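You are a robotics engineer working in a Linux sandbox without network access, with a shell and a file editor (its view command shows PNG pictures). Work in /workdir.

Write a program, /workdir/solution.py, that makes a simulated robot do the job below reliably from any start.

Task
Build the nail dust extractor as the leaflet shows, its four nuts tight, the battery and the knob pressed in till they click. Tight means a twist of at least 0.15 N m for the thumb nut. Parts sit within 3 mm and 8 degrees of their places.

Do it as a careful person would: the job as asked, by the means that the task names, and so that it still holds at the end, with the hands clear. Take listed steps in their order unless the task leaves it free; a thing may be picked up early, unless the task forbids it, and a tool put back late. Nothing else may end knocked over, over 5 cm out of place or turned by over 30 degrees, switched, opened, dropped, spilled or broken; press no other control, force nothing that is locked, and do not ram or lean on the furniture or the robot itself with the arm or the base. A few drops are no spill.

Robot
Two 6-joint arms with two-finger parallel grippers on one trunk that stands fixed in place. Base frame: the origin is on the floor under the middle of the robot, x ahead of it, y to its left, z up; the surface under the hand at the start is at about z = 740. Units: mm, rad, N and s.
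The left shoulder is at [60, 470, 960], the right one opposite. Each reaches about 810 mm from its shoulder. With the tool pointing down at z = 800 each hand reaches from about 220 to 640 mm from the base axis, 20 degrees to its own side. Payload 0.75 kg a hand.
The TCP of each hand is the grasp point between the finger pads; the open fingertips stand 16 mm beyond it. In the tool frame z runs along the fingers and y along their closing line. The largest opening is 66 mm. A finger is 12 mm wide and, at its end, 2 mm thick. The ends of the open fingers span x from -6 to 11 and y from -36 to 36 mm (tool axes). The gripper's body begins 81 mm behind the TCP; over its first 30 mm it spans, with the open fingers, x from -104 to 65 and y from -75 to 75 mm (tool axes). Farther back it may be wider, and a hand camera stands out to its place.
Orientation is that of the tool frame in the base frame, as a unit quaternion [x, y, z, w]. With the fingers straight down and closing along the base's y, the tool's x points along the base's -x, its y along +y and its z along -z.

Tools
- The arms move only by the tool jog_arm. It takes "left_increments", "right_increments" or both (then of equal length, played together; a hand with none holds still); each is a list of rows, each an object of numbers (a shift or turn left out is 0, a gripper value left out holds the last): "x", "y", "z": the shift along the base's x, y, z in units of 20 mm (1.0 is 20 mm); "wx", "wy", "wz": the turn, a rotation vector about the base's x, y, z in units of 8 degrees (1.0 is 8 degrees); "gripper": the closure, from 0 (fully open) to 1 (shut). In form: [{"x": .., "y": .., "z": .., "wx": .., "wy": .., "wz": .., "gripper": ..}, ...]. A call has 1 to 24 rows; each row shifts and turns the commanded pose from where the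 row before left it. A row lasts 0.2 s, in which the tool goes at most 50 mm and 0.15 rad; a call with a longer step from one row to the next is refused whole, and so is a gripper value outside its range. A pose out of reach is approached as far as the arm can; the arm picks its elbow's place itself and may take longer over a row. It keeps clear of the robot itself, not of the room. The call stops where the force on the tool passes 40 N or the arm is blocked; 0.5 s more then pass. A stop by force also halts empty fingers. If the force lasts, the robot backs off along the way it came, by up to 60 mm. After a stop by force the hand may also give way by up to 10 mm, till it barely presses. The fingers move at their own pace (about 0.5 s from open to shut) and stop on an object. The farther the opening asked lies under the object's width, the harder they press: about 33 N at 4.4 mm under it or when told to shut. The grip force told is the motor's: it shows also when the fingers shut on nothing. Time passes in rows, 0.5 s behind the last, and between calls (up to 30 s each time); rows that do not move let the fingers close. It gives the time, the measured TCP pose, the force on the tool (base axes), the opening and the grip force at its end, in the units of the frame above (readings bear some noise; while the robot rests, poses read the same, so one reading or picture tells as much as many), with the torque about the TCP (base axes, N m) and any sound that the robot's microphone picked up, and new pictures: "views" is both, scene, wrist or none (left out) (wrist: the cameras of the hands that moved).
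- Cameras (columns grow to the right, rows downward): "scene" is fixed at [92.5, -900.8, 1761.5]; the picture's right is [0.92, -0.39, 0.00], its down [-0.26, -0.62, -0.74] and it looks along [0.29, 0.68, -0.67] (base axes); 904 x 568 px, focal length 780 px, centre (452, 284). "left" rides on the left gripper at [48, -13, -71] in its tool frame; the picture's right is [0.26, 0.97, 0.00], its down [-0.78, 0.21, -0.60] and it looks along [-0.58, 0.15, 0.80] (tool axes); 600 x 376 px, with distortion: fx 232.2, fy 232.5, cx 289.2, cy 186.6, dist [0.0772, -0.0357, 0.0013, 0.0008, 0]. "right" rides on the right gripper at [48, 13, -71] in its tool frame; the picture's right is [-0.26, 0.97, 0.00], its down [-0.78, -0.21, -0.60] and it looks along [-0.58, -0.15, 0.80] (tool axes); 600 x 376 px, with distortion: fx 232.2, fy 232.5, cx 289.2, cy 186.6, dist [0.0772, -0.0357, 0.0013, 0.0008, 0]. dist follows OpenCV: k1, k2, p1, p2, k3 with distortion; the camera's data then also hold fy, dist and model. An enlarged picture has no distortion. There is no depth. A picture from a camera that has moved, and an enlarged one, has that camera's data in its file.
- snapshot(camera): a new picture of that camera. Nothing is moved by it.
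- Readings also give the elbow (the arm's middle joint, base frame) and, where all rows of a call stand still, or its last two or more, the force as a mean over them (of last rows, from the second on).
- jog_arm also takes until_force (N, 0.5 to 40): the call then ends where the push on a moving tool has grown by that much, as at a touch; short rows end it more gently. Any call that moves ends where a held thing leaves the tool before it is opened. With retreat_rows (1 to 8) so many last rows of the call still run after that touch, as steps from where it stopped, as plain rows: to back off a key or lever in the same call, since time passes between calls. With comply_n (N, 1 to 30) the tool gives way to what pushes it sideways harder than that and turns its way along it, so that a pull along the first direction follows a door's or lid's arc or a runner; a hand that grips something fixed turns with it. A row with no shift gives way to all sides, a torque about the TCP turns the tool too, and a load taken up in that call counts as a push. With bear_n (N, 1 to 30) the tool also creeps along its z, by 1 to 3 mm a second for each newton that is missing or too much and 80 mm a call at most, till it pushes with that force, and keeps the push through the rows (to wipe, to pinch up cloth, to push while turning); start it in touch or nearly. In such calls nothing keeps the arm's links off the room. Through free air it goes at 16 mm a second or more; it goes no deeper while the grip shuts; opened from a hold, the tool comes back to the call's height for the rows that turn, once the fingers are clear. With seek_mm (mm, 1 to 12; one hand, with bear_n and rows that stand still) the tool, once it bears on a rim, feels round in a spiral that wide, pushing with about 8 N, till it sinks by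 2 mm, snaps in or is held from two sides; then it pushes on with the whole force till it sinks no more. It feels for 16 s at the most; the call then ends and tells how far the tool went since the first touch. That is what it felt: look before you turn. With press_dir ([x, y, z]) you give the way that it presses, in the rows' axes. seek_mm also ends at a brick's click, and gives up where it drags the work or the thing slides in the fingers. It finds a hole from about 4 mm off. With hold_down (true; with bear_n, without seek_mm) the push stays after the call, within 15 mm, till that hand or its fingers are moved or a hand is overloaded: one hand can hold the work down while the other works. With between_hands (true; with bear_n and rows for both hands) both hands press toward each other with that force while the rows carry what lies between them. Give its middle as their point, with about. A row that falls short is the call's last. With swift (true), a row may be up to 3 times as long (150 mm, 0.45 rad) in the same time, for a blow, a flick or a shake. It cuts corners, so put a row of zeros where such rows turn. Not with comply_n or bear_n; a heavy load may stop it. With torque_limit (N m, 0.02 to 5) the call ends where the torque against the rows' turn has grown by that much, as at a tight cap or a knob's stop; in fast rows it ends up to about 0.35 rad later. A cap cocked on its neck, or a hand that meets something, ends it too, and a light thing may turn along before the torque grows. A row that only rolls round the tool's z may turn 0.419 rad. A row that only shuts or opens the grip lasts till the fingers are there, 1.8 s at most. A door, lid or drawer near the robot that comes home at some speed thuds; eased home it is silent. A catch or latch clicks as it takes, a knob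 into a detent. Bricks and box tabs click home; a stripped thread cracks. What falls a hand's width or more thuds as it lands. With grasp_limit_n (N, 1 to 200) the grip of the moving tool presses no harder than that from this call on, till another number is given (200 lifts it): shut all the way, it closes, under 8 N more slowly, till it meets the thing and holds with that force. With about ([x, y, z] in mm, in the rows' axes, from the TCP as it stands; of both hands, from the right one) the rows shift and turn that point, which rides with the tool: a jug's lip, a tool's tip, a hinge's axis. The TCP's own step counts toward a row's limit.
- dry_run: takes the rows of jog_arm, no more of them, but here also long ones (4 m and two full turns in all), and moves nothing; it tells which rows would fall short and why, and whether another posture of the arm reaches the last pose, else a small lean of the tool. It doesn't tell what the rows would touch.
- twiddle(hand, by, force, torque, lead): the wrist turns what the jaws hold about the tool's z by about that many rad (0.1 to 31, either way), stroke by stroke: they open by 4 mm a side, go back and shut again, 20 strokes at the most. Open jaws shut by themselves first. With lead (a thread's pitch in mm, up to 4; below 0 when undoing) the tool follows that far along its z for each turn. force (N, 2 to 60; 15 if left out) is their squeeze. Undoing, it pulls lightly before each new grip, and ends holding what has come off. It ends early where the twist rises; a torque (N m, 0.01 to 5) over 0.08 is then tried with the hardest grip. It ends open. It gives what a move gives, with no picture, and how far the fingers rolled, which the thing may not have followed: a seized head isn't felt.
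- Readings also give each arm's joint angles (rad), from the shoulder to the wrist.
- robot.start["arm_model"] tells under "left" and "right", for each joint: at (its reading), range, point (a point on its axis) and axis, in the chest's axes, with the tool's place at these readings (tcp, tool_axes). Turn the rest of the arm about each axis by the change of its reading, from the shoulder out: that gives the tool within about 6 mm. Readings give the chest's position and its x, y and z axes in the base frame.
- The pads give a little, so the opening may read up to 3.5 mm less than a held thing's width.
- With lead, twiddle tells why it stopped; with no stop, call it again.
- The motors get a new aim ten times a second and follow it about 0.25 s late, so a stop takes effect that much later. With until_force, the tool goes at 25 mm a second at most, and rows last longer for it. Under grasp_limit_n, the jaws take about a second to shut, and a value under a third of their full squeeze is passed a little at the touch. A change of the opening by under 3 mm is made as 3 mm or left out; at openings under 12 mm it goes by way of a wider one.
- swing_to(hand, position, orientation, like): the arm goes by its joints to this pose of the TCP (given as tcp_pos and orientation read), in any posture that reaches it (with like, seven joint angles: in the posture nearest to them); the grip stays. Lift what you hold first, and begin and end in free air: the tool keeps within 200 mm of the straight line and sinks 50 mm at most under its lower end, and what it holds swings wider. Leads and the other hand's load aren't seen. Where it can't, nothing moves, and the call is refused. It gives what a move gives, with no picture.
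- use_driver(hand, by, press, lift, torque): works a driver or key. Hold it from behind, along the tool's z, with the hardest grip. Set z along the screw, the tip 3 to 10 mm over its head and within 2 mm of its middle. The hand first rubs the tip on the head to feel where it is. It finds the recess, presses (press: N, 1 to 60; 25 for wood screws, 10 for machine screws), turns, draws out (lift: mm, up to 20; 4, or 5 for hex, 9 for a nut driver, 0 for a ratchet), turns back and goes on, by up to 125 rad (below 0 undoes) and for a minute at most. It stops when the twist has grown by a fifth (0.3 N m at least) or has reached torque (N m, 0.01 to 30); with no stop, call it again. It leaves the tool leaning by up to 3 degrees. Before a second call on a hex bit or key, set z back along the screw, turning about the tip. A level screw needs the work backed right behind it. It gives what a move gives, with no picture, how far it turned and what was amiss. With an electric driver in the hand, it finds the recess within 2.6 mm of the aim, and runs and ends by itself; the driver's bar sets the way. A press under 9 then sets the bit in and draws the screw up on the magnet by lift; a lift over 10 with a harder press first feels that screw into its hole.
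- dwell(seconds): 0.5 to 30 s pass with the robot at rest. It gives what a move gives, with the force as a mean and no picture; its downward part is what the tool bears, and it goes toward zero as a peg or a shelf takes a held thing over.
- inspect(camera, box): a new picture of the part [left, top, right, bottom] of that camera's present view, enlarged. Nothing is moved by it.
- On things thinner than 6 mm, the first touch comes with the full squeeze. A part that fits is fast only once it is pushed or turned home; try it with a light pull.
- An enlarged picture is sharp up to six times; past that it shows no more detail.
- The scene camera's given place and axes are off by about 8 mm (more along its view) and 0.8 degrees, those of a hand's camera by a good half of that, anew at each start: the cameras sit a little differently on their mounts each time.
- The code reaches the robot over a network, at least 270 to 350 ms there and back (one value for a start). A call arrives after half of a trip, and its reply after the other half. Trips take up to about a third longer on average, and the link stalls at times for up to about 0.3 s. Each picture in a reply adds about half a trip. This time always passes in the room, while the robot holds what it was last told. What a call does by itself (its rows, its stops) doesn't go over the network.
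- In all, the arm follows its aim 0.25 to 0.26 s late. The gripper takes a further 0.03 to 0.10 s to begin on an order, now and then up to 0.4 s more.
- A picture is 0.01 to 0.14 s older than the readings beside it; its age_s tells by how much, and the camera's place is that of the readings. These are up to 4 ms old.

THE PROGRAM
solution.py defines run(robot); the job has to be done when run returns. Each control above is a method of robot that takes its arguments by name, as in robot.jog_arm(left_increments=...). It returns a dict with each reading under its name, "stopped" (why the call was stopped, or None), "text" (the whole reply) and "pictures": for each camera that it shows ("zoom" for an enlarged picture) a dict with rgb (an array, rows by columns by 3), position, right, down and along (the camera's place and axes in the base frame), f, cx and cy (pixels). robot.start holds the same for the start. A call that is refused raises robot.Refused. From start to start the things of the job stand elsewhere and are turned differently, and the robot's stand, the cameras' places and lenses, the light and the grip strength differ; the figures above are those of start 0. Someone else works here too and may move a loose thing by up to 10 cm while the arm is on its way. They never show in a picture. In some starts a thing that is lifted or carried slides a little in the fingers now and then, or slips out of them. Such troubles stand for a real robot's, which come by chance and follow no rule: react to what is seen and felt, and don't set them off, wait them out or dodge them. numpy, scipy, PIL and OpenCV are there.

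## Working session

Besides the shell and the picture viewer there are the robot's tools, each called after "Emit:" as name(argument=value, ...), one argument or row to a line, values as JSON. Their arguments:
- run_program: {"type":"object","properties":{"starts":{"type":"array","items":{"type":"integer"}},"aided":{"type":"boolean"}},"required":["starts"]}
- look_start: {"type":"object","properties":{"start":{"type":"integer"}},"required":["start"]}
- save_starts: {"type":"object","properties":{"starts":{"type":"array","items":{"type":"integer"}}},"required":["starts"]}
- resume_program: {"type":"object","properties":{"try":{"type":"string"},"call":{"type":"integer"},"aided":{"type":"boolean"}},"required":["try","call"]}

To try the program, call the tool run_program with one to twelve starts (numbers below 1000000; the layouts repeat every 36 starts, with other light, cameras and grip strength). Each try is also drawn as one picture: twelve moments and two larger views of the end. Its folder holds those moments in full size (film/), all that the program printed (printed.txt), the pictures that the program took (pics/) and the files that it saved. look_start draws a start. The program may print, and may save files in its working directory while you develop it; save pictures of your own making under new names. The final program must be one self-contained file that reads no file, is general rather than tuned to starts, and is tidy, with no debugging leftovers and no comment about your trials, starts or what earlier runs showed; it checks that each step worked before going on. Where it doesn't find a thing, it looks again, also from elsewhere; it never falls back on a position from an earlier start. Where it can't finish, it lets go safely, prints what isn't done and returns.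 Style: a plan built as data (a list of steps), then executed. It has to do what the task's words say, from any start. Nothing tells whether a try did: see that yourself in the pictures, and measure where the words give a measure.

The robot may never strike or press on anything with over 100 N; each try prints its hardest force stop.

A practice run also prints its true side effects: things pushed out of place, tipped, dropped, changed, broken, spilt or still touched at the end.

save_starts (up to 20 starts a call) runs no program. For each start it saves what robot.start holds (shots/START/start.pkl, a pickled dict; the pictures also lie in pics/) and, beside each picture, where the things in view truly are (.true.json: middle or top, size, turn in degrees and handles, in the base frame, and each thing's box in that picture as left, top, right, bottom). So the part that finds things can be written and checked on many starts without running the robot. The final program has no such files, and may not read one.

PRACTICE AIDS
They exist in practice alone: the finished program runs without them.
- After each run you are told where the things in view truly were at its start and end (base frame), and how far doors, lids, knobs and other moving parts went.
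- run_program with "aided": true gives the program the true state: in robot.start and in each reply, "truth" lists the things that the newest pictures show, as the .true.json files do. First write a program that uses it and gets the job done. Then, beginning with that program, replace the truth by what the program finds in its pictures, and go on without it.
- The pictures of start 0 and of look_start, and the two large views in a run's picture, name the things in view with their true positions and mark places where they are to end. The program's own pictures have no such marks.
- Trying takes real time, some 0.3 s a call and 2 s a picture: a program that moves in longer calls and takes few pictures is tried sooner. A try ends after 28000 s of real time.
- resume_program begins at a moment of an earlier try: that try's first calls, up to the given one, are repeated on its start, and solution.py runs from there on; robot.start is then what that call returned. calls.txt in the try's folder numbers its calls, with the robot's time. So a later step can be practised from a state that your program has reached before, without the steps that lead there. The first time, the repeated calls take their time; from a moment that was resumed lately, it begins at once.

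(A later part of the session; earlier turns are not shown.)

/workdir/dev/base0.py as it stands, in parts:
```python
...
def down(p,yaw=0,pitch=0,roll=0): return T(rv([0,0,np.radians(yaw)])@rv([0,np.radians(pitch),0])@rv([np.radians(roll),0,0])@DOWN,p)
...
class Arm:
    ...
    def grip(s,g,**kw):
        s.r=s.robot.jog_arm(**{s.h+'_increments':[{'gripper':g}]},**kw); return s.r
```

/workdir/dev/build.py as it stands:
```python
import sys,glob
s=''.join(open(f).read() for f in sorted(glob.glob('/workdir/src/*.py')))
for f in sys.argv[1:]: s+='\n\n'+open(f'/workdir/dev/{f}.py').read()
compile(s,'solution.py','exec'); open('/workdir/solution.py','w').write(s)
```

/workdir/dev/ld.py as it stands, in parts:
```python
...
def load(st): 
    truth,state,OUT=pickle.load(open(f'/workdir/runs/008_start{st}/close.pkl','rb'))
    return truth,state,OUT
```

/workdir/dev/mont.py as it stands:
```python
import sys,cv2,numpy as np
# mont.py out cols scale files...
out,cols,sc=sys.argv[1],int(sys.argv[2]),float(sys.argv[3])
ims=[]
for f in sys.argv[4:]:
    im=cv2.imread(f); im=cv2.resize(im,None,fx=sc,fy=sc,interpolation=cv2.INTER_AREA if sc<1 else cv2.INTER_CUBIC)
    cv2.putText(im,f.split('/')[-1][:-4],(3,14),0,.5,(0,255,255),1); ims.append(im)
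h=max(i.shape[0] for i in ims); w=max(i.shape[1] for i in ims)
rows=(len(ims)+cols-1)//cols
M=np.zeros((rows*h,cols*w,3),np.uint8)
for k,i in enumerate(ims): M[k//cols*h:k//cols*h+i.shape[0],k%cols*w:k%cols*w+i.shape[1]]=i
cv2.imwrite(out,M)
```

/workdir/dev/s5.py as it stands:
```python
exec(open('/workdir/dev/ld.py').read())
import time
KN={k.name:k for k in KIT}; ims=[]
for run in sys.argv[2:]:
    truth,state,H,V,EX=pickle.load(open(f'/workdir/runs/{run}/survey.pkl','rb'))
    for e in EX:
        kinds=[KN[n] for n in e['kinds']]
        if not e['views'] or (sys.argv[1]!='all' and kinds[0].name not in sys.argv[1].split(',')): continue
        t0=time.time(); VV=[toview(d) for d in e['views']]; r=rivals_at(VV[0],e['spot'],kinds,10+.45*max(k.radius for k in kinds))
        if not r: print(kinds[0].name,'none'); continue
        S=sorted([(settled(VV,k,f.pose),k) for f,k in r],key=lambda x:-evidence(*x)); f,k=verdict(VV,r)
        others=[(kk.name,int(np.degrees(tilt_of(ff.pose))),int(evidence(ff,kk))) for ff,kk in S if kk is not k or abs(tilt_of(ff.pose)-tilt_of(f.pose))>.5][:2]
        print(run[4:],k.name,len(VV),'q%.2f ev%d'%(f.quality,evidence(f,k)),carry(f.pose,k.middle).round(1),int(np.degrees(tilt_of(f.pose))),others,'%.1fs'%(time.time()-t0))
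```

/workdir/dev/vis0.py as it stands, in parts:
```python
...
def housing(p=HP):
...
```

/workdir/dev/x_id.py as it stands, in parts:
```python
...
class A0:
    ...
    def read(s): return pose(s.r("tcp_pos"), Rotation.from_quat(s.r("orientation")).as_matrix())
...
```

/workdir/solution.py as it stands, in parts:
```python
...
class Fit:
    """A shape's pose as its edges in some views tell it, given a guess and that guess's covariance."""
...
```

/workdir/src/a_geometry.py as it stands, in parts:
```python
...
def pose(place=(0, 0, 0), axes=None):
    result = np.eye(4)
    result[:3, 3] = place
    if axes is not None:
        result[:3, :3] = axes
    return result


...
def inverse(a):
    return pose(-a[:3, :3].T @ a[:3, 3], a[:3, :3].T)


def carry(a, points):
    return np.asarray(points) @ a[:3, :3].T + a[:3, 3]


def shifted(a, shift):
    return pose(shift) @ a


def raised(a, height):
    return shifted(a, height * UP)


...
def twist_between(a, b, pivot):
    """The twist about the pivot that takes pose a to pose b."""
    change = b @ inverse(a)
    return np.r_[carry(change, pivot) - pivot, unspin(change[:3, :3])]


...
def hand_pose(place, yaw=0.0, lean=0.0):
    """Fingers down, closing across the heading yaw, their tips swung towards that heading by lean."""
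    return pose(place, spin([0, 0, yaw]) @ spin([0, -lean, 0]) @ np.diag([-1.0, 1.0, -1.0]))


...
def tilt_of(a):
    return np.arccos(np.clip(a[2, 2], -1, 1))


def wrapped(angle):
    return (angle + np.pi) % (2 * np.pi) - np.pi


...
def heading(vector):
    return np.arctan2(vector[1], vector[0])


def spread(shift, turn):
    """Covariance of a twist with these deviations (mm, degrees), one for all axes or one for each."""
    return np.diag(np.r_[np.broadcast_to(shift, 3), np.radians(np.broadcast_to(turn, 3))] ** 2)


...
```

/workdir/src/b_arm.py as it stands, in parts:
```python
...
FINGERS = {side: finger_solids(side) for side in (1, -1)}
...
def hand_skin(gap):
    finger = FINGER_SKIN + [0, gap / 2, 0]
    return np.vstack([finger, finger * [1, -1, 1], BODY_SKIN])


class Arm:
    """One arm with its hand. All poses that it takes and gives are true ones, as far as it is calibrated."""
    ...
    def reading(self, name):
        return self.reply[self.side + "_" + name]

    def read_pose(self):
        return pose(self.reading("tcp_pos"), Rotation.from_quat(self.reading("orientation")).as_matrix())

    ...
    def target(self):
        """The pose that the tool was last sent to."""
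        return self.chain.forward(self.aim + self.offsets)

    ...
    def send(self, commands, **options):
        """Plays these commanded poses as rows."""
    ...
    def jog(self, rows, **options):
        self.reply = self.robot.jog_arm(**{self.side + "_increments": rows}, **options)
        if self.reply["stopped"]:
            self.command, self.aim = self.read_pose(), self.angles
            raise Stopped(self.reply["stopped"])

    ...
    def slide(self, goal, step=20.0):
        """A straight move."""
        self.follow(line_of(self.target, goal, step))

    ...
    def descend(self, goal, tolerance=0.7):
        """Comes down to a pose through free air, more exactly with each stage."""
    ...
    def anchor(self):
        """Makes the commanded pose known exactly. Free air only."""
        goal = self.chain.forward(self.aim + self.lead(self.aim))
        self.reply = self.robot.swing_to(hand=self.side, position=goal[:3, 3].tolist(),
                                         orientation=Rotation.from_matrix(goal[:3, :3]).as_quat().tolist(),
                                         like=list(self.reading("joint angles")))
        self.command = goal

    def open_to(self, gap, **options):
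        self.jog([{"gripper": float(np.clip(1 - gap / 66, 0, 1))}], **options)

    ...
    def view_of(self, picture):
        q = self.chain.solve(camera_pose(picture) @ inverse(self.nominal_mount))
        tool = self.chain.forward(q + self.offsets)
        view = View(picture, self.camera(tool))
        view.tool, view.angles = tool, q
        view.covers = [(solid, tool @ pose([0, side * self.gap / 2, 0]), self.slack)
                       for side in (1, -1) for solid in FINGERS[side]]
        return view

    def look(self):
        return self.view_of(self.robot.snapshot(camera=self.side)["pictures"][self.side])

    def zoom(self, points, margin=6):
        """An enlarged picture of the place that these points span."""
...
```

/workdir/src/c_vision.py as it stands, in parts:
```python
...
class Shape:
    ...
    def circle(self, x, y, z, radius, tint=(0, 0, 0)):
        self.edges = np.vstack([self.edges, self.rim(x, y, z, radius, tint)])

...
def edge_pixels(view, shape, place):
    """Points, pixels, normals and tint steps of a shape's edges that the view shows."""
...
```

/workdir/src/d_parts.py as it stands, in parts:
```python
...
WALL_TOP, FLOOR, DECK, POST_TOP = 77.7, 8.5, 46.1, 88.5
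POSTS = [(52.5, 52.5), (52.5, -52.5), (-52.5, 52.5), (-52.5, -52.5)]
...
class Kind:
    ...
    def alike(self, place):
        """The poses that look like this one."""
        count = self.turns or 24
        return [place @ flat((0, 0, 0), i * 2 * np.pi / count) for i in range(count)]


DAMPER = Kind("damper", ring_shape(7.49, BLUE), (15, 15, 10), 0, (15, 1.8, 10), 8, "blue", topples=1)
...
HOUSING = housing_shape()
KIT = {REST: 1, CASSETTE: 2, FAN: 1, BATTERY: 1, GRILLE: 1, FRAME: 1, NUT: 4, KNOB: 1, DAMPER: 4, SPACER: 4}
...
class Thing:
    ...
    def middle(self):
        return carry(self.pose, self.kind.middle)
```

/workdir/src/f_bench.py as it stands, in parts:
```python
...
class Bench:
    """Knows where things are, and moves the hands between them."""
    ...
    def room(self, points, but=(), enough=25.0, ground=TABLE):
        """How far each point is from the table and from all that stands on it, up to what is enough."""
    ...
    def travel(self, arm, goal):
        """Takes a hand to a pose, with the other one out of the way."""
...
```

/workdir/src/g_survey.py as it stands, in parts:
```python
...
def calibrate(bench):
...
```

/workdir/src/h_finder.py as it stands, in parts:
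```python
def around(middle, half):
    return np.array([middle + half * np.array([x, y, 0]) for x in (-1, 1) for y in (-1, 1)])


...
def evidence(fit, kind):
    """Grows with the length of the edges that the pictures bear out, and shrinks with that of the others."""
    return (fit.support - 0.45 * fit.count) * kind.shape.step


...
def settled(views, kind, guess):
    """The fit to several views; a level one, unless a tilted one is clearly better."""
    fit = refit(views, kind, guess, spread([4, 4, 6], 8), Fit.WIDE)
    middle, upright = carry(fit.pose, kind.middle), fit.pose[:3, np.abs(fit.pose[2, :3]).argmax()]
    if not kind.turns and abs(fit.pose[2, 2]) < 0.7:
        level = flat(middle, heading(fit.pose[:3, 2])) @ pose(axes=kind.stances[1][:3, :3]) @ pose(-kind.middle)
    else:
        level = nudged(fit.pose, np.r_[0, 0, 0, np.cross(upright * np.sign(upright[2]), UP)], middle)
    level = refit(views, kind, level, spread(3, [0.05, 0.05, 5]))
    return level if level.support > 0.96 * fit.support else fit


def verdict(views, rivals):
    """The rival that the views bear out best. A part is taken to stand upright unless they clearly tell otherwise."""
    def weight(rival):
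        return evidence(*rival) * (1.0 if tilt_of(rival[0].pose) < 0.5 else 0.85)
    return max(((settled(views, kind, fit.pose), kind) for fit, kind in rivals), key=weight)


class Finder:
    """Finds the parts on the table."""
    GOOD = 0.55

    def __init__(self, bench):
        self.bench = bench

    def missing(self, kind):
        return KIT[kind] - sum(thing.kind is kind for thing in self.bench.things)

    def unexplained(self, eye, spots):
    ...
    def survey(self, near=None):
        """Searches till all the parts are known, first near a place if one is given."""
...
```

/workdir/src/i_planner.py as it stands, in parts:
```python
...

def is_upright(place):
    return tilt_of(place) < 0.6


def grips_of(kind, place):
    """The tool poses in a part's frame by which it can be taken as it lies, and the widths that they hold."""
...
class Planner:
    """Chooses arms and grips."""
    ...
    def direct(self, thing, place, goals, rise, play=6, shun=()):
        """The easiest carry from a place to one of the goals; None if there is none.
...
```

```bash
cd /workdir && python - <<'E'
s=open('src/h_finder.py').read()
s=s.replace('''    def weight(rival):
        return evidence(*rival) * (1.0 if tilt_of(rival[0].pose) < 0.5 else 0.85)
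    return max(((settled(views, kind, fit.pose), kind) for fit, kind in rivals), key=weight)
''','''    def weight(rival):
        return evidence(*rival) * (1.0 if is_upright(rival[0].pose) else 0.85)
    return max(((settled(views, kind, fit.pose), kind) for fit, kind in rivals), key=weight)
''')
s=s.replace('''    return level if level.support > 0.96 * fit.support else fit
''','''    fit = level if level.support > 0.96 * fit.support else fit
    singles = [refit([view], kind, fit.pose, spread(0.4, 0.2), Fit.FINE) for view in views]
    fit.support, fit.count = sum(single.support for single in singles), sum(single.count for single in singles)
    return fit
''')
s=s.replace('GOOD = 0.55','GOOD = 0.52')
open('src/h_finder.py','w').write(s)
s=open('src/i_planner.py').read()
s=s.replace('''def is_upright(place):
    return tilt_of(place) < 0.6


''','')
open('src/i_planner.py','w').write(s)
s=open('src/a_geometry.py').read()
s=s.replace('''def wrapped(angle)''','''def is_upright(a):
    return tilt_of(a) < 0.6


def wrapped(angle)''')
open('src/a_geometry.py','w').write(s)
s=open('src/b_arm.py').read()
s=s.replace('''                       for side in (1, -1) for solid in FINGERS[side]]
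''','''                       for side in (1, -1) for solid in FINGERS[side]]
        view.load = [(solid, tool @ self.grip, 1.0) for solid in self.load.kind.shape.solids] if self.load else []
''')
open('src/b_arm.py','w').write(s)
E
python dev/s5.py spacer,nut,battery 011_start13 011_start32 | cut -c1-100
cat > src/j_worker.py <<'E'


# ---------------------------------------------------------------- handling

class Lost(Trouble):
    """A part that isn't where it was, on the table or in the hand."""


class Worker:
    """Takes parts up and puts them down."""

    def __init__(self, robot):
        self.bench = Bench(robot)
        self.finder = Finder(self.bench)

    def close_view(self, arm, kind, place, margin):
        return arm.zoom(carry(place, kind.middle + (kind.corners - kind.middle) * (1 + margin / kind.radius)), 2)

    def check_place(self, arm, thing):
        """Makes sure from above that a part still lies where it did, and tells its place more exactly."""
        view = self.close_view(arm, thing.kind, thing.pose, 10)
        tilt = 0.3 if thing.kind.radius < 15 else 1
        fit = refit([view], thing.kind, thing.pose, spread([2, 2, 0.8], [tilt, tilt, 2]), Fit.WIDE)
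        if fit.quality < 0.5:
            raise Lost("the %s has moved" % thing.kind.name)
        thing.pose = fit.pose

    def check_load(self, arm, doubt):
        """Makes sure that a part is still in the hand, and tells how it sits there."""
        kind = arm.load.kind
        view = self.close_view(arm, kind, arm.tool @ arm.grip, 8)
        fit = refit([view], kind, view.tool @ arm.grip, doubt)
        if fit.quality < 0.45:
            raise Lost("the %s has left the hand" % kind.name)
        arm.grip = inverse(view.tool) @ fit.pose

    def take(self, thing, how):
        arm, kind = how.arm, thing.kind
        arm.open_to(how.opening)
        self.bench.travel(arm, raised(thing.pose @ how.grip, 40))
        self.check_place(arm, thing)
        arm.descend(thing.pose @ how.grip, 1.0)
        arm.open_to(0, grasp_limit_n=kind.squeeze)
        offset = (inverse(arm.tool) @ thing.pose @ how.grip)[:3, 3]
        if not -6 < arm.gap - how.width < 2.5:
            raise Lost("the fingers missed the %s" % kind.name)
        arm.load, arm.grip = thing, shifted(inverse(how.grip), offset * [1, 0, 1])
        arm.slide(raised(arm.target, 40), 6)
        self.check_load(arm, spread([1.5, 1.5, 0.7], 1.5))

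    def housing_from(self, arm):
        """The housing's pose as it shows from here."""
        view = arm.look()
        view.covers += view.load + [(solid, thing.pose, 1.0) for thing in self.bench.things if thing.seated
                                    for solid in thing.kind.shape.solids]
        return Fit([view], HOUSING, self.bench.housing, spread([1.5, 1.5, 0.5], [0.1, 0.1, 0.4]), Fit.FINE)

    def let_go(self, arm, width, rise):
        arm.open_to(width + 6)
        arm.load = None
        arm.slide(raised(arm.target, rise), 8)
E
cat > dev/harness.py <<'E'
import pickle,time,os,traceback
np.set_printoptions(suppress=True,precision=1,linewidth=220)
LOG=open('log.txt','w')
def log(*a): print(*a,file=LOG,flush=True)
DEG=np.array([1,1,1,57.3,57.3,57.3])
def keep(v,gap=66): return dict(rgb=v.rgb,pose=v.pose,f=v.focal,c=v.centre,lens=v.lens,tool=v.tool,gap=gap)
class Proxy:
    def __init__(s,r): s._r=r; s.start=r.start; s.n=0; s.last=r.start
    def __getattr__(s,name):
        f=getattr(s._r,name)
        def call(**k):
            s.n+=1; r=f(**k); s.last=r
            if r.get('stopped'): log('   STOP',s.n,name,r['stopped'])
            if 'click' in r['text'] or 'thud' in r['text'] or 'crack' in r['text'] or r.get('sound'): log('   SOUND',s.n,r.get('sound'),[l for l in r['text'].split('\n') if 'ound' in l])
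            return r
        return call
def plain(o,memo):
    if isinstance(o,Proxy): return ('@robot',)
    if isinstance(o,Kind): return ('@kind',o.name)
    if isinstance(o,(list,tuple)): return type(o)(plain(x,memo) for x in o)
    if isinstance(o,dict): return {k:plain(x,memo) for k,x in o.items()}
    if type(o).__name__ in globals() and hasattr(o,'__dict__'):
        if id(o) in memo: return ('@ref',id(o))
        memo[id(o)]=o; return ('@obj',id(o),type(o).__name__,plain(o.__dict__,memo))
    return o
def unplain(o,memo,robot):
    if isinstance(o,tuple) and o and isinstance(o[0],str) and o[0][:1]=='@':
        if o[0]=='@robot': return robot
        if o[0]=='@kind': return [k for k in KIT if k.name==o[1]][0]
        if o[0]=='@ref': return memo[o[1]]
        x=object.__new__(globals()[o[2]]); memo[o[1]]=x; x.__dict__.update(unplain(o[3],memo,robot)); return x
    if isinstance(o,(list,tuple)): return type(o)(unplain(x,memo,robot) for x in o)
    if isinstance(o,dict): return {k:unplain(x,memo,robot) for k,x in o.items()}
    return o
def checkpoint(P,w,tag):
    pickle.dump((P.n,plain(w,{})),open(f'ck_{tag}.pkl','wb')); log(f'CK {tag} call {P.n} t {max(a.reply["time"] for a in w.bench.arms)}')
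def restore(P,path):
    P.n,d=pickle.load(open(path,'rb')); return unplain(d,{},P)
def overlay(v,shape,P,name,text=''):
    im=v.rgb[...,::-1].copy()
    for p in edge_pixels(v,shape,P)[1]: cv2.circle(im,(int(p[0]*16),int(p[1]*16)),12,(0,0,255),-1,cv2.LINE_AA,4)
    cv2.putText(im,text,(3,14),0,.5,(0,255,255),1); cv2.imwrite(name+'.jpg',im)
E
cat > dev/x_t1.py <<'E'
_refit=refit; TRACE=[False]
def refit(views,kind,guess,doubt,blurs=Fit.NEAR):
    f=_refit(views,kind,guess,doubt,blurs)
    if TRACE[0]:
        log('   fit',kind.name,'q%.2f'%f.quality,f.count,twist_between(guess,f.pose,guess[:3,3])*DEG); overlay(views[0],kind.shape,f.pose,'f_%04d'%PX.n,kind.name)
    return f
_play=Arm.play
def play(self,*a,**k):
    _play(self,*a,**k)
    if TRACE[0]: log('     ',PX.n,'z%.1f'%self.target[2,3],'err',self.error*DEG,'F',np.array(self.reading('ft_force')),'gap',self.gap)
Arm.play=play
def run(robot):
    global PX
    PX=P=Proxy(robot); w=Worker(P); b=w.bench
    calibrate(b); w.finder.survey(); checkpoint(P,w,'survey'); log([(t.kind.name,t.middle.round(1).tolist()) for t in b.things]); TRACE[0]=True
    for i,(x,y) in enumerate(POSTS):
        th=[t for t in b.things if t.kind is DAMPER and not t.seated][0]
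        z=(76,76,60,40)[i]
        how=Planner(b).direct(th,th.pose,DAMPER.alike(b.housing@pose((x,y,z))),100-z+12); arm=how.arm
        log('damper',i,arm.side,'lean',np.degrees(np.arccos(-how.grip[2,2])))
        w.take(th,how); log('  gap',arm.gap,arm.reading('grasp_force'))
        local=inverse(b.housing)@how.goal
        b.travel(arm,raised(how.goal@inverse(arm.grip),POST_TOP-z+22))
        w.check_load(arm,spread(.7,1)); f=w.housing_from(arm); log('  housing q%.2f'%f.quality,f.count,twist_between(b.housing,f.pose,how.goal[:3,3])*DEG)
        tool=f.pose@local@inverse(arm.grip)
        arm.descend(raised(tool,POST_TOP-z+3),.5)
        v=arm.zoom(around(carry(f.pose,(x,y,88)),12)); overlay(v,HOUSING,f.pose,'p_%04d'%P.n)
        arm.slide(raised(tool,POST_TOP-z-8),2)
        v=arm.zoom(around(carry(f.pose,(x,y,88)),12)); overlay(v,HOUSING,f.pose,'p_%04d'%P.n)
        arm.slide(tool,3)
        w.let_go(arm,15,100-z+12); th.seated=True; th.pose=b.housing@pose((x,y,FLOOR))
        checkpoint(P,w,'d%d'%i)
    arm.look()
E
python dev/build.py harness x_t1
```

```text
start13 battery 2 q0.66 ev163 [ 421.  -145.1  765.9] 89 [('battery', 162, 42), ('battery', 179, 39)]
start13 nut 2 q0.76 ev111 [ 505.  -197.3  756.5] 0 [('nut', 179, 63), ('nut', 179, 63)] 1.9s
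start13 nut 2 q0.71 ev94 [424.9  -2.6 756.5] 0 [('nut', 179, 58), ('nut', 179, 58)] 1.9s
start13 knob 2 q0.76 ev101 [ 609.4 -319.1  750.9] 0 [('knob', 179, 52), ('knob', 179, 51)] 1.9s
start13 nut 2 q0.72 ev99 [265.6 100.4 747.1] 0 [('nut', 179, 70), ('nut', 179, 70)] 1.0s
start13 spacer 2 q0.80 ev54 [384.3 385.4 753.9] 0 [('spacer', 102, -15)] 0.7s
start13 spacer 2 q0.68 ev36 [397.9 643.3 746.3] 0 [] 0.6s
start13 spacer 2 q0.66 ev33 [292.2 144.7 745.3] 0 [] 0.6s
start13 spacer 2 q0.80 ev54 [311.  542.2 755. ] 0 [] 0.6s
start32 battery 2 q0.71 ev200 [ 443.6 -288.   770.7] 0 [('battery', 173, 109), ('battery', 173, 109)
start32 knob 2 q0.81 ev117 [ 279.1 -210.8  748. ] 0 [('knob', 179, 52), ('knob', 179, 51)] 1.7s
start32 nut 2 q0.79 ev123 [311.8 -10.5 746.7] 0 [('nut', 179, 82), ('nut', 179, 82)] 1.0s
start32 nut 2 q0.78 ev119 [ 430.9 -346.4  756.2] 0 [('nut', 179, 51), ('nut', 179, 50)] 1.0s
start32 nut 2 q0.74 ev106 [291.5  43.9 746.7] 0 [('nut', 179, 73), ('nut', 179, 73)] 0.9s
start32 nut 2 q0.78 ev117 [273.1 101.6 746.2] 0 [('nut', 179, 75), ('nut', 179, 75)] 1.0s
start32 spacer 2 q0.76 ev48 [454.2 448.  752.3] 0 [] 0.5s
start32 spacer 1 q0.63 ev12 [332.2 324.7 749.3] 91 [] 0.4s
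start32 spacer 2 q0.76 ev48 [283.9 298.3 743.8] 0 [] 0.5s
start32 spacer 2 q0.72 ev42 [279.6 370.4 744. ] 0 [] 0.5s
```

Emit:
run_program(
  starts=[15],
)

```text
start 15: the program crashed; ended at 472 s after 211 calls; force stops 1, the hardest at 48 N; side effects: dx left is still touched; picture: runs/012_start15/film.png
truly, at the start (base frame, mm): extractor housing middle [460.0, 200.0, 784.0], turned -90.0 degrees; fan damper middle [270.0, 570.0, 745.0], turned 122.0 degrees; frame spacer middle [277.0, 527.0, 745.0], turned 1.0 degrees; fan damper middle [327.0, 329.0, 745.0], turned 92.0 degrees; frame spacer middle [289.0, 129.0, 745.0], turned -135.0 degrees; fan damper middle [288.0, 697.0, 745.0], turned 179.0 degrees; frame spacer middle [350.0, 470.0, 753.0], turned 80.0 degrees; fan damper middle [301.0, 663.0, 745.0], turned 18.0 degrees; frame spacer middle [291.0, 330.0, 745.0], turned -67.0 degrees; extractor fan middle [482.0, 638.0, 760.0], turned 137.0 degrees; filter frame middle [547.0, 407.0, 759.0], turned -125.0 degrees; filter cassette middle [546.0, -139.0, 758.0], turned -90.0 degrees; filter cassette middle [529.0, -312.0, 750.0], turned 113.0 degrees; extractor grille middle [497.0, -1.0, 763.0], turned 92.0 degrees; wrist rest middle [313.0, -147.0, 763.0], turned 80.0 degrees; thumb nut middle [282.0, 53.0, 747.0], turned 87.0 degrees
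truly, at the end (base frame, mm): extractor housing middle [460.0, 200.0, 784.0], turned -90.0 degrees; fan damper middle [270.0, 570.0, 745.0], turned 122.0 degrees; frame spacer middle [277.0, 527.0, 745.0], turned 1.0 degrees; fan damper middle [327.0, 329.0, 745.0], turned 92.0 degrees; frame spacer middle [289.0, 129.0, 745.0], turned -135.0 degrees; fan damper middle [288.0, 697.0, 745.0], turned 179.0 degrees; frame spacer middle [350.0, 470.0, 753.0], turned 80.0 degrees; fan damper middle [301.0, 663.0, 745.0], turned 18.0 degrees; frame spacer middle [291.0, 330.0, 745.0], turned -67.0 degrees; extractor fan middle [482.0, 638.0, 760.0], turned 137.0 degrees; filter frame middle [547.0, 407.0, 759.0], turned -125.0 degrees; filter cassette middle [546.0, -139.0, 758.0], turned -90.0 degrees; filter cassette middle [529.0, -312.0, 750.0], turned 113.0 degrees; extractor grille middle [497.0, -1.0, 763.0], turned 92.0 degrees; wrist rest middle [313.0, -147.0, 763.0], turned 80.0 degrees; thumb nut middle [282.0, 53.0, 747.0], turned 87.0 degrees
Traceback (most recent call last):
  File "solution.py", line 1531, in run
    w.take(th,how); log('  gap',arm.gap,arm.reading('grasp_force'))
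    ~~~~~~^^^^^^^^
  File "solution.py", line 1445, in take
    arm.descend(thing.pose @ how.grip, 1.0)
    ~~~~~~~~~~~^^^^^^^^^^^^^^^^^^^^^^^^^^^^
  File "solution.py", line 349, in descend
    self.slide(goal, 3)
    ~~~~~~~~~~^^^^^^^^^
  File "solution.py", line 333, in slide
    self.follow(line_of(self.target, goal, step))
    ~~~~~~~~~~~^^^^^^^^^^^^^^^^^^^^^^^^^^^^^^^^^^
  File "solution.py", line 329, in follow
    self.play(postures, hold)
    ~~~~~~~~~^^^^^^^^^^^^^^^^
  File "solution.py", line 1519, in play
    _play(self,*a,**k)
    ~~~~~^^^^^^^^^^^^^
  File "solution.py", line 323, in play
    self.send(commands + commands[-1:] * hold)
    ~~~~~~~~~^^^^^^^^^^^^^^^^^^^^^^^^^^^^^^^^^
  File "solution.py", line 303, in send
    self.jog(rows[first:first + 24], **options)
    ~~~~~~~~^^^^^^^^^^^^^^^^^^^^^^^^^^^^^^^^^^^
  File "solution.py", line 309, in jog
    raise Stopped(self.reply["stopped"])
<run_path>.Stopped: stopped in row 3 (left hand): the force on the tool passed its limit at 48 N (the readings are from after the stop); the commanded pose is now the measured one
```

```bash
cd /workdir; cat runs/012_start15/log.txt
```

```text
CK survey call 203 t 456.7
[('wrist rest', [324.5, -143.2, 762.8]), ('cassette', [556.0, -131.2, 759.3]), ('cassette', [540.5, -304.8, 751.8]), ('fan', [478.4, 645.3, 762.2]), ('battery', [453.9, -132.5, 770.5]), ('grille', [504.7, 6.6, 763.5]), ('frame', [548.2, 415.2, 759.7]), ('nut', [384.6, -25.4, 755.1]), ('nut', [289.3, 56.4, 747.6]), ('knob', [290.6, -25.3, 748.5]), ('nut', [285.0, 298.9, 747.6]), ('nut', [310.4, 193.0, 747.4]), ('damper', [329.8, 333.4, 745.4]), ('damper', [283.2, 701.1, 746.3]), ('damper', [267.7, 573.4, 746.1]), ('damper', [296.5, 667.1, 746.4]), ('spacer', [349.7, 474.9, 754.4]), ('spacer', [293.8,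 333.4, 745.9]), ('spacer', [275.5, 530.6, 746.2]), ('spacer', [296.0, 132.7, 745.5])]
damper 0 left lean 0.0
      206 z798.2 err [-1.8 -2.   1.4 -0.3 -0.3 -0.7] F [ 0.9 -1.5  4.1] gap 28.1
   fit damper q0.93 102 [ 0.4  0.  -0.1  0.  -0.   0. ]
      208 z771.2 err [-2.1 -1.8  1.1 -0.2 -0.2 -0.4] F [ 1.7 -1.   4.7] gap 28.1
      209 z766.2 err [ 0.5 -1.   0.7 -0.  -0.8  0. ] F [ 0.  -0.3  4.6] gap 28.1
      210 z762.2 err [ 0.1 -0.7 -2.8  0.1 -0.7 -0.2] F [-3.9  3.  18.8] gap 28.3
   STOP 211 jog_arm stopped in row 3 (left hand): the force on the tool passed its limit at 48 N (the readings are from after the stop); the commanded pose is now the measured one
```

```bash
cd /workdir; ls runs/012_start15 runs/012_start15/film; tail -8 runs/012_start15/calls.txt | cut -c1-300; python dev/mont.py out/m1.png 2 1 runs/012_start15/f_0207.jpg $(ls runs/012_start15/film/* | tail -2)
```

```text
runs/012_start15:
calls.txt
ck_survey.pkl
f_0207.jpg
film
film.png
log.txt
pics
printed.txt
solution.py

runs/012_start15/film:
00_0s.png
01_26s.png
02_44s.png
03_73s.png
04_97s.png
05_122s.png
06_149s.png
07_191s.png
08_244s.png
09_315s.png
10_378s.png
11_472s.png
204 458.4 s jog_arm
205 464.1 s jog_arm
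206 466.1 s jog_arm
207 466.4 s inspect
208 468.4 s jog_arm
209 469.6 s jog_arm
210 470.7 s jog_arm
211 472.2 s jog_arm
```

View /workdir/runs/012_start15/film.png

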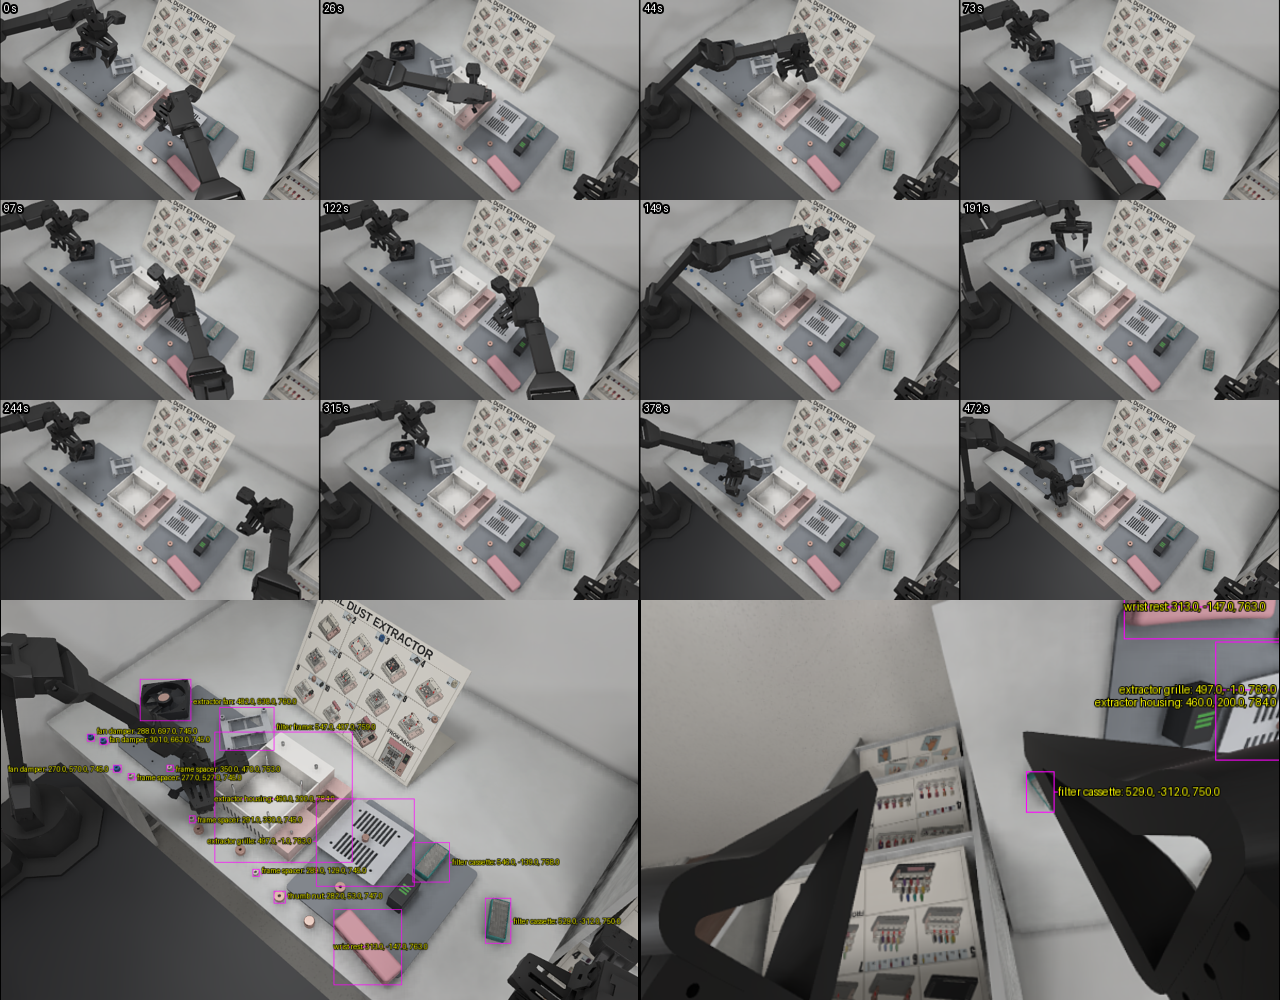

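```bash
cd /workdir; ls runs/012_start15/pics | tail -12; python dev/mont.py out/m1.png 3 1 runs/012_start15/f_0207.jpg $(ls runs/012_start15/pics/*zoom*.png | tail -16 | head -2)
```

```text
233_zoom.json
233_zoom.png
235_zoom.json
235_zoom.png
237_zoom.json
237_zoom.png
241_zoom.json
241_zoom.png
243_zoom.json
243_zoom.png
247_zoom.json
247_zoom.png
```

View /workdir/out/m1.png

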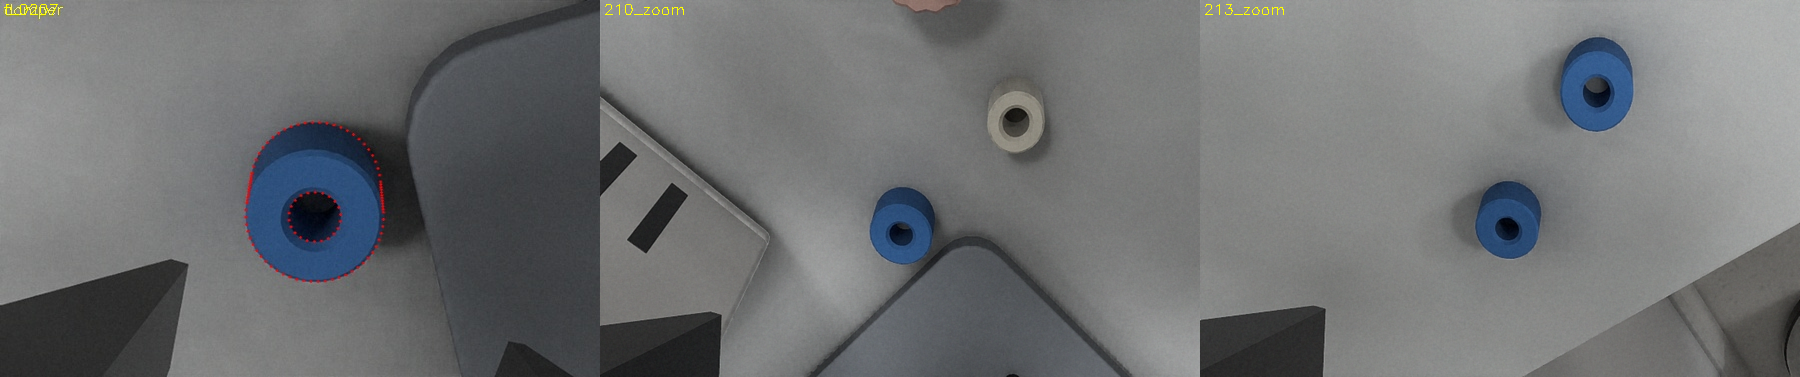

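```bash
cd /workdir
cat > dev/x_t2.py <<'E'
def st(arm,tag=''):
    log('  ',tag,PX.n,'t%.1f'%arm.reply['time'],'tgt %.1f'%(arm.target[2,3]-16),'tip',(arm.tool[:3,3]-[0,0,16]),'read',np.array(arm.reading('tcp_pos')),'cmd',arm.command[:3,3],'F',np.array(arm.reading('ft_force')))
def run(robot):
    global PX
    PX=P=Proxy(robot); w=restore(P,'/workdir/runs/012_start15/ck_survey.pkl'); b=w.bench; arm=b.arms[0]
    arm.open_to(0)
    for p in ((290,430),(330,110),(630,345)):
        g=hand_pose((*p,756),heading(np.array(p)-[60,470]))
        if b.room(carry(g,hand_skin(0)),ground=0).min()<5: log('skip',p)
        b.travel(arm,raised(g,40)); arm.descend(raised(g,4)); log('r',np.hypot(p[0]-60,p[1]-470))
        try:
            for i in range(16):
                arm.slide(raised(g,3-i)); st(arm)
                if arm.reading('ft_force')[2]>22: break
            arm.jog([{}]*10); st(arm,'wait')
            for i in range(4): arm.slide(raised(arm.target,2)); st(arm,'up')
        except Stopped: st(arm,'stopped')
        for f in (3,6):
            arm.slide(raised(g,25)); arm.slide(raised(g,10),3); st(arm,'pre')
            try: arm.send([shifted(arm.command,[0,0,-2*(i+1)]) for i in range(11)],until_force=f); st(arm,'nostop')
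            except Stopped: st(arm,'until%d'%f); arm.jog([{}]*5); st(arm,'wait')
        log(arm.reply['text'][:600])
        try:
            arm.jog([{}]*8,bear_n=20); st(arm,'bear'); log(arm.reply['text'][:600]); arm.jog([{}]*3); st(arm,'after'); arm.jog([{'z':.5}]*3); st(arm,'up30')
        except Stopped: st(arm,'stopped')
        arm.command,arm.aim=arm.read_pose(),arm.angles; arm.slide(raised(arm.target,20)); arm.anchor()
E
python dev/build.py harness x_t2
```

```text
(no output)
```

Emit:
resume_program(
  try="012_start15",
  call=203,
)

```text
start 15: the program ran to its end; ended at 633 s after 110 calls; force stops 1, the hardest at 52 N; side effects: none; picture: runs/013_start15/film.png
truly, at the start (base frame, mm): extractor housing middle [460.0, 200.0, 784.0], turned -90.0 degrees; fan damper middle [270.0, 570.0, 745.0], turned 122.0 degrees; frame spacer middle [277.0, 527.0, 745.0], turned 1.0 degrees; fan damper middle [327.0, 329.0, 745.0], turned 92.0 degrees; frame spacer middle [289.0, 129.0, 745.0], turned -135.0 degrees; fan damper middle [288.0, 697.0, 745.0], turned 179.0 degrees; frame spacer middle [350.0, 470.0, 753.0], turned 80.0 degrees; fan damper middle [301.0, 663.0, 745.0], turned 18.0 degrees; frame spacer middle [291.0, 330.0, 745.0], turned -67.0 degrees; extractor fan middle [482.0, 638.0, 760.0], turned 137.0 degrees; filter frame middle [547.0, 407.0, 759.0], turned -125.0 degrees; filter cassette middle [546.0, -139.0, 758.0], turned -90.0 degrees; filter cassette middle [529.0, -312.0, 750.0], turned 113.0 degrees; extractor grille middle [497.0, -1.0, 763.0], turned 92.0 degrees; wrist rest middle [313.0, -147.0, 763.0], turned 80.0 degrees; thumb nut middle [282.0, 53.0, 747.0], turned 87.0 degrees
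truly, at the end (base frame, mm): extractor housing middle [460.0, 200.0, 784.0], turned -90.0 degrees; fan damper middle [270.0, 570.0, 745.0], turned 122.0 degrees; frame spacer middle [277.0, 527.0, 745.0], turned 1.0 degrees; fan damper middle [327.0, 329.0, 745.0], turned 92.0 degrees; frame spacer middle [289.0, 129.0, 745.0], turned -135.0 degrees; fan damper middle [288.0, 697.0, 745.0], turned 179.0 degrees; frame spacer middle [350.0, 470.0, 753.0], turned 80.0 degrees; fan damper middle [301.0, 663.0, 745.0], turned 18.0 degrees; frame spacer middle [291.0, 330.0, 745.0], turned -67.0 degrees; extractor fan middle [482.0, 638.0, 760.0], turned 137.0 degrees; filter frame middle [547.0, 407.0, 759.0], turned -125.0 degrees; filter cassette middle [546.0, -139.0, 758.0], turned -90.0 degrees; filter cassette middle [529.0, -312.0, 750.0], turned 113.0 degrees; extractor grille middle [497.0, -1.0, 763.0], turned 92.0 degrees; wrist rest middle [313.0, -147.0, 763.0], turned 80.0 degrees; thumb nut middle [282.0, 53.0, 747.0], turned 87.0 degrees
```

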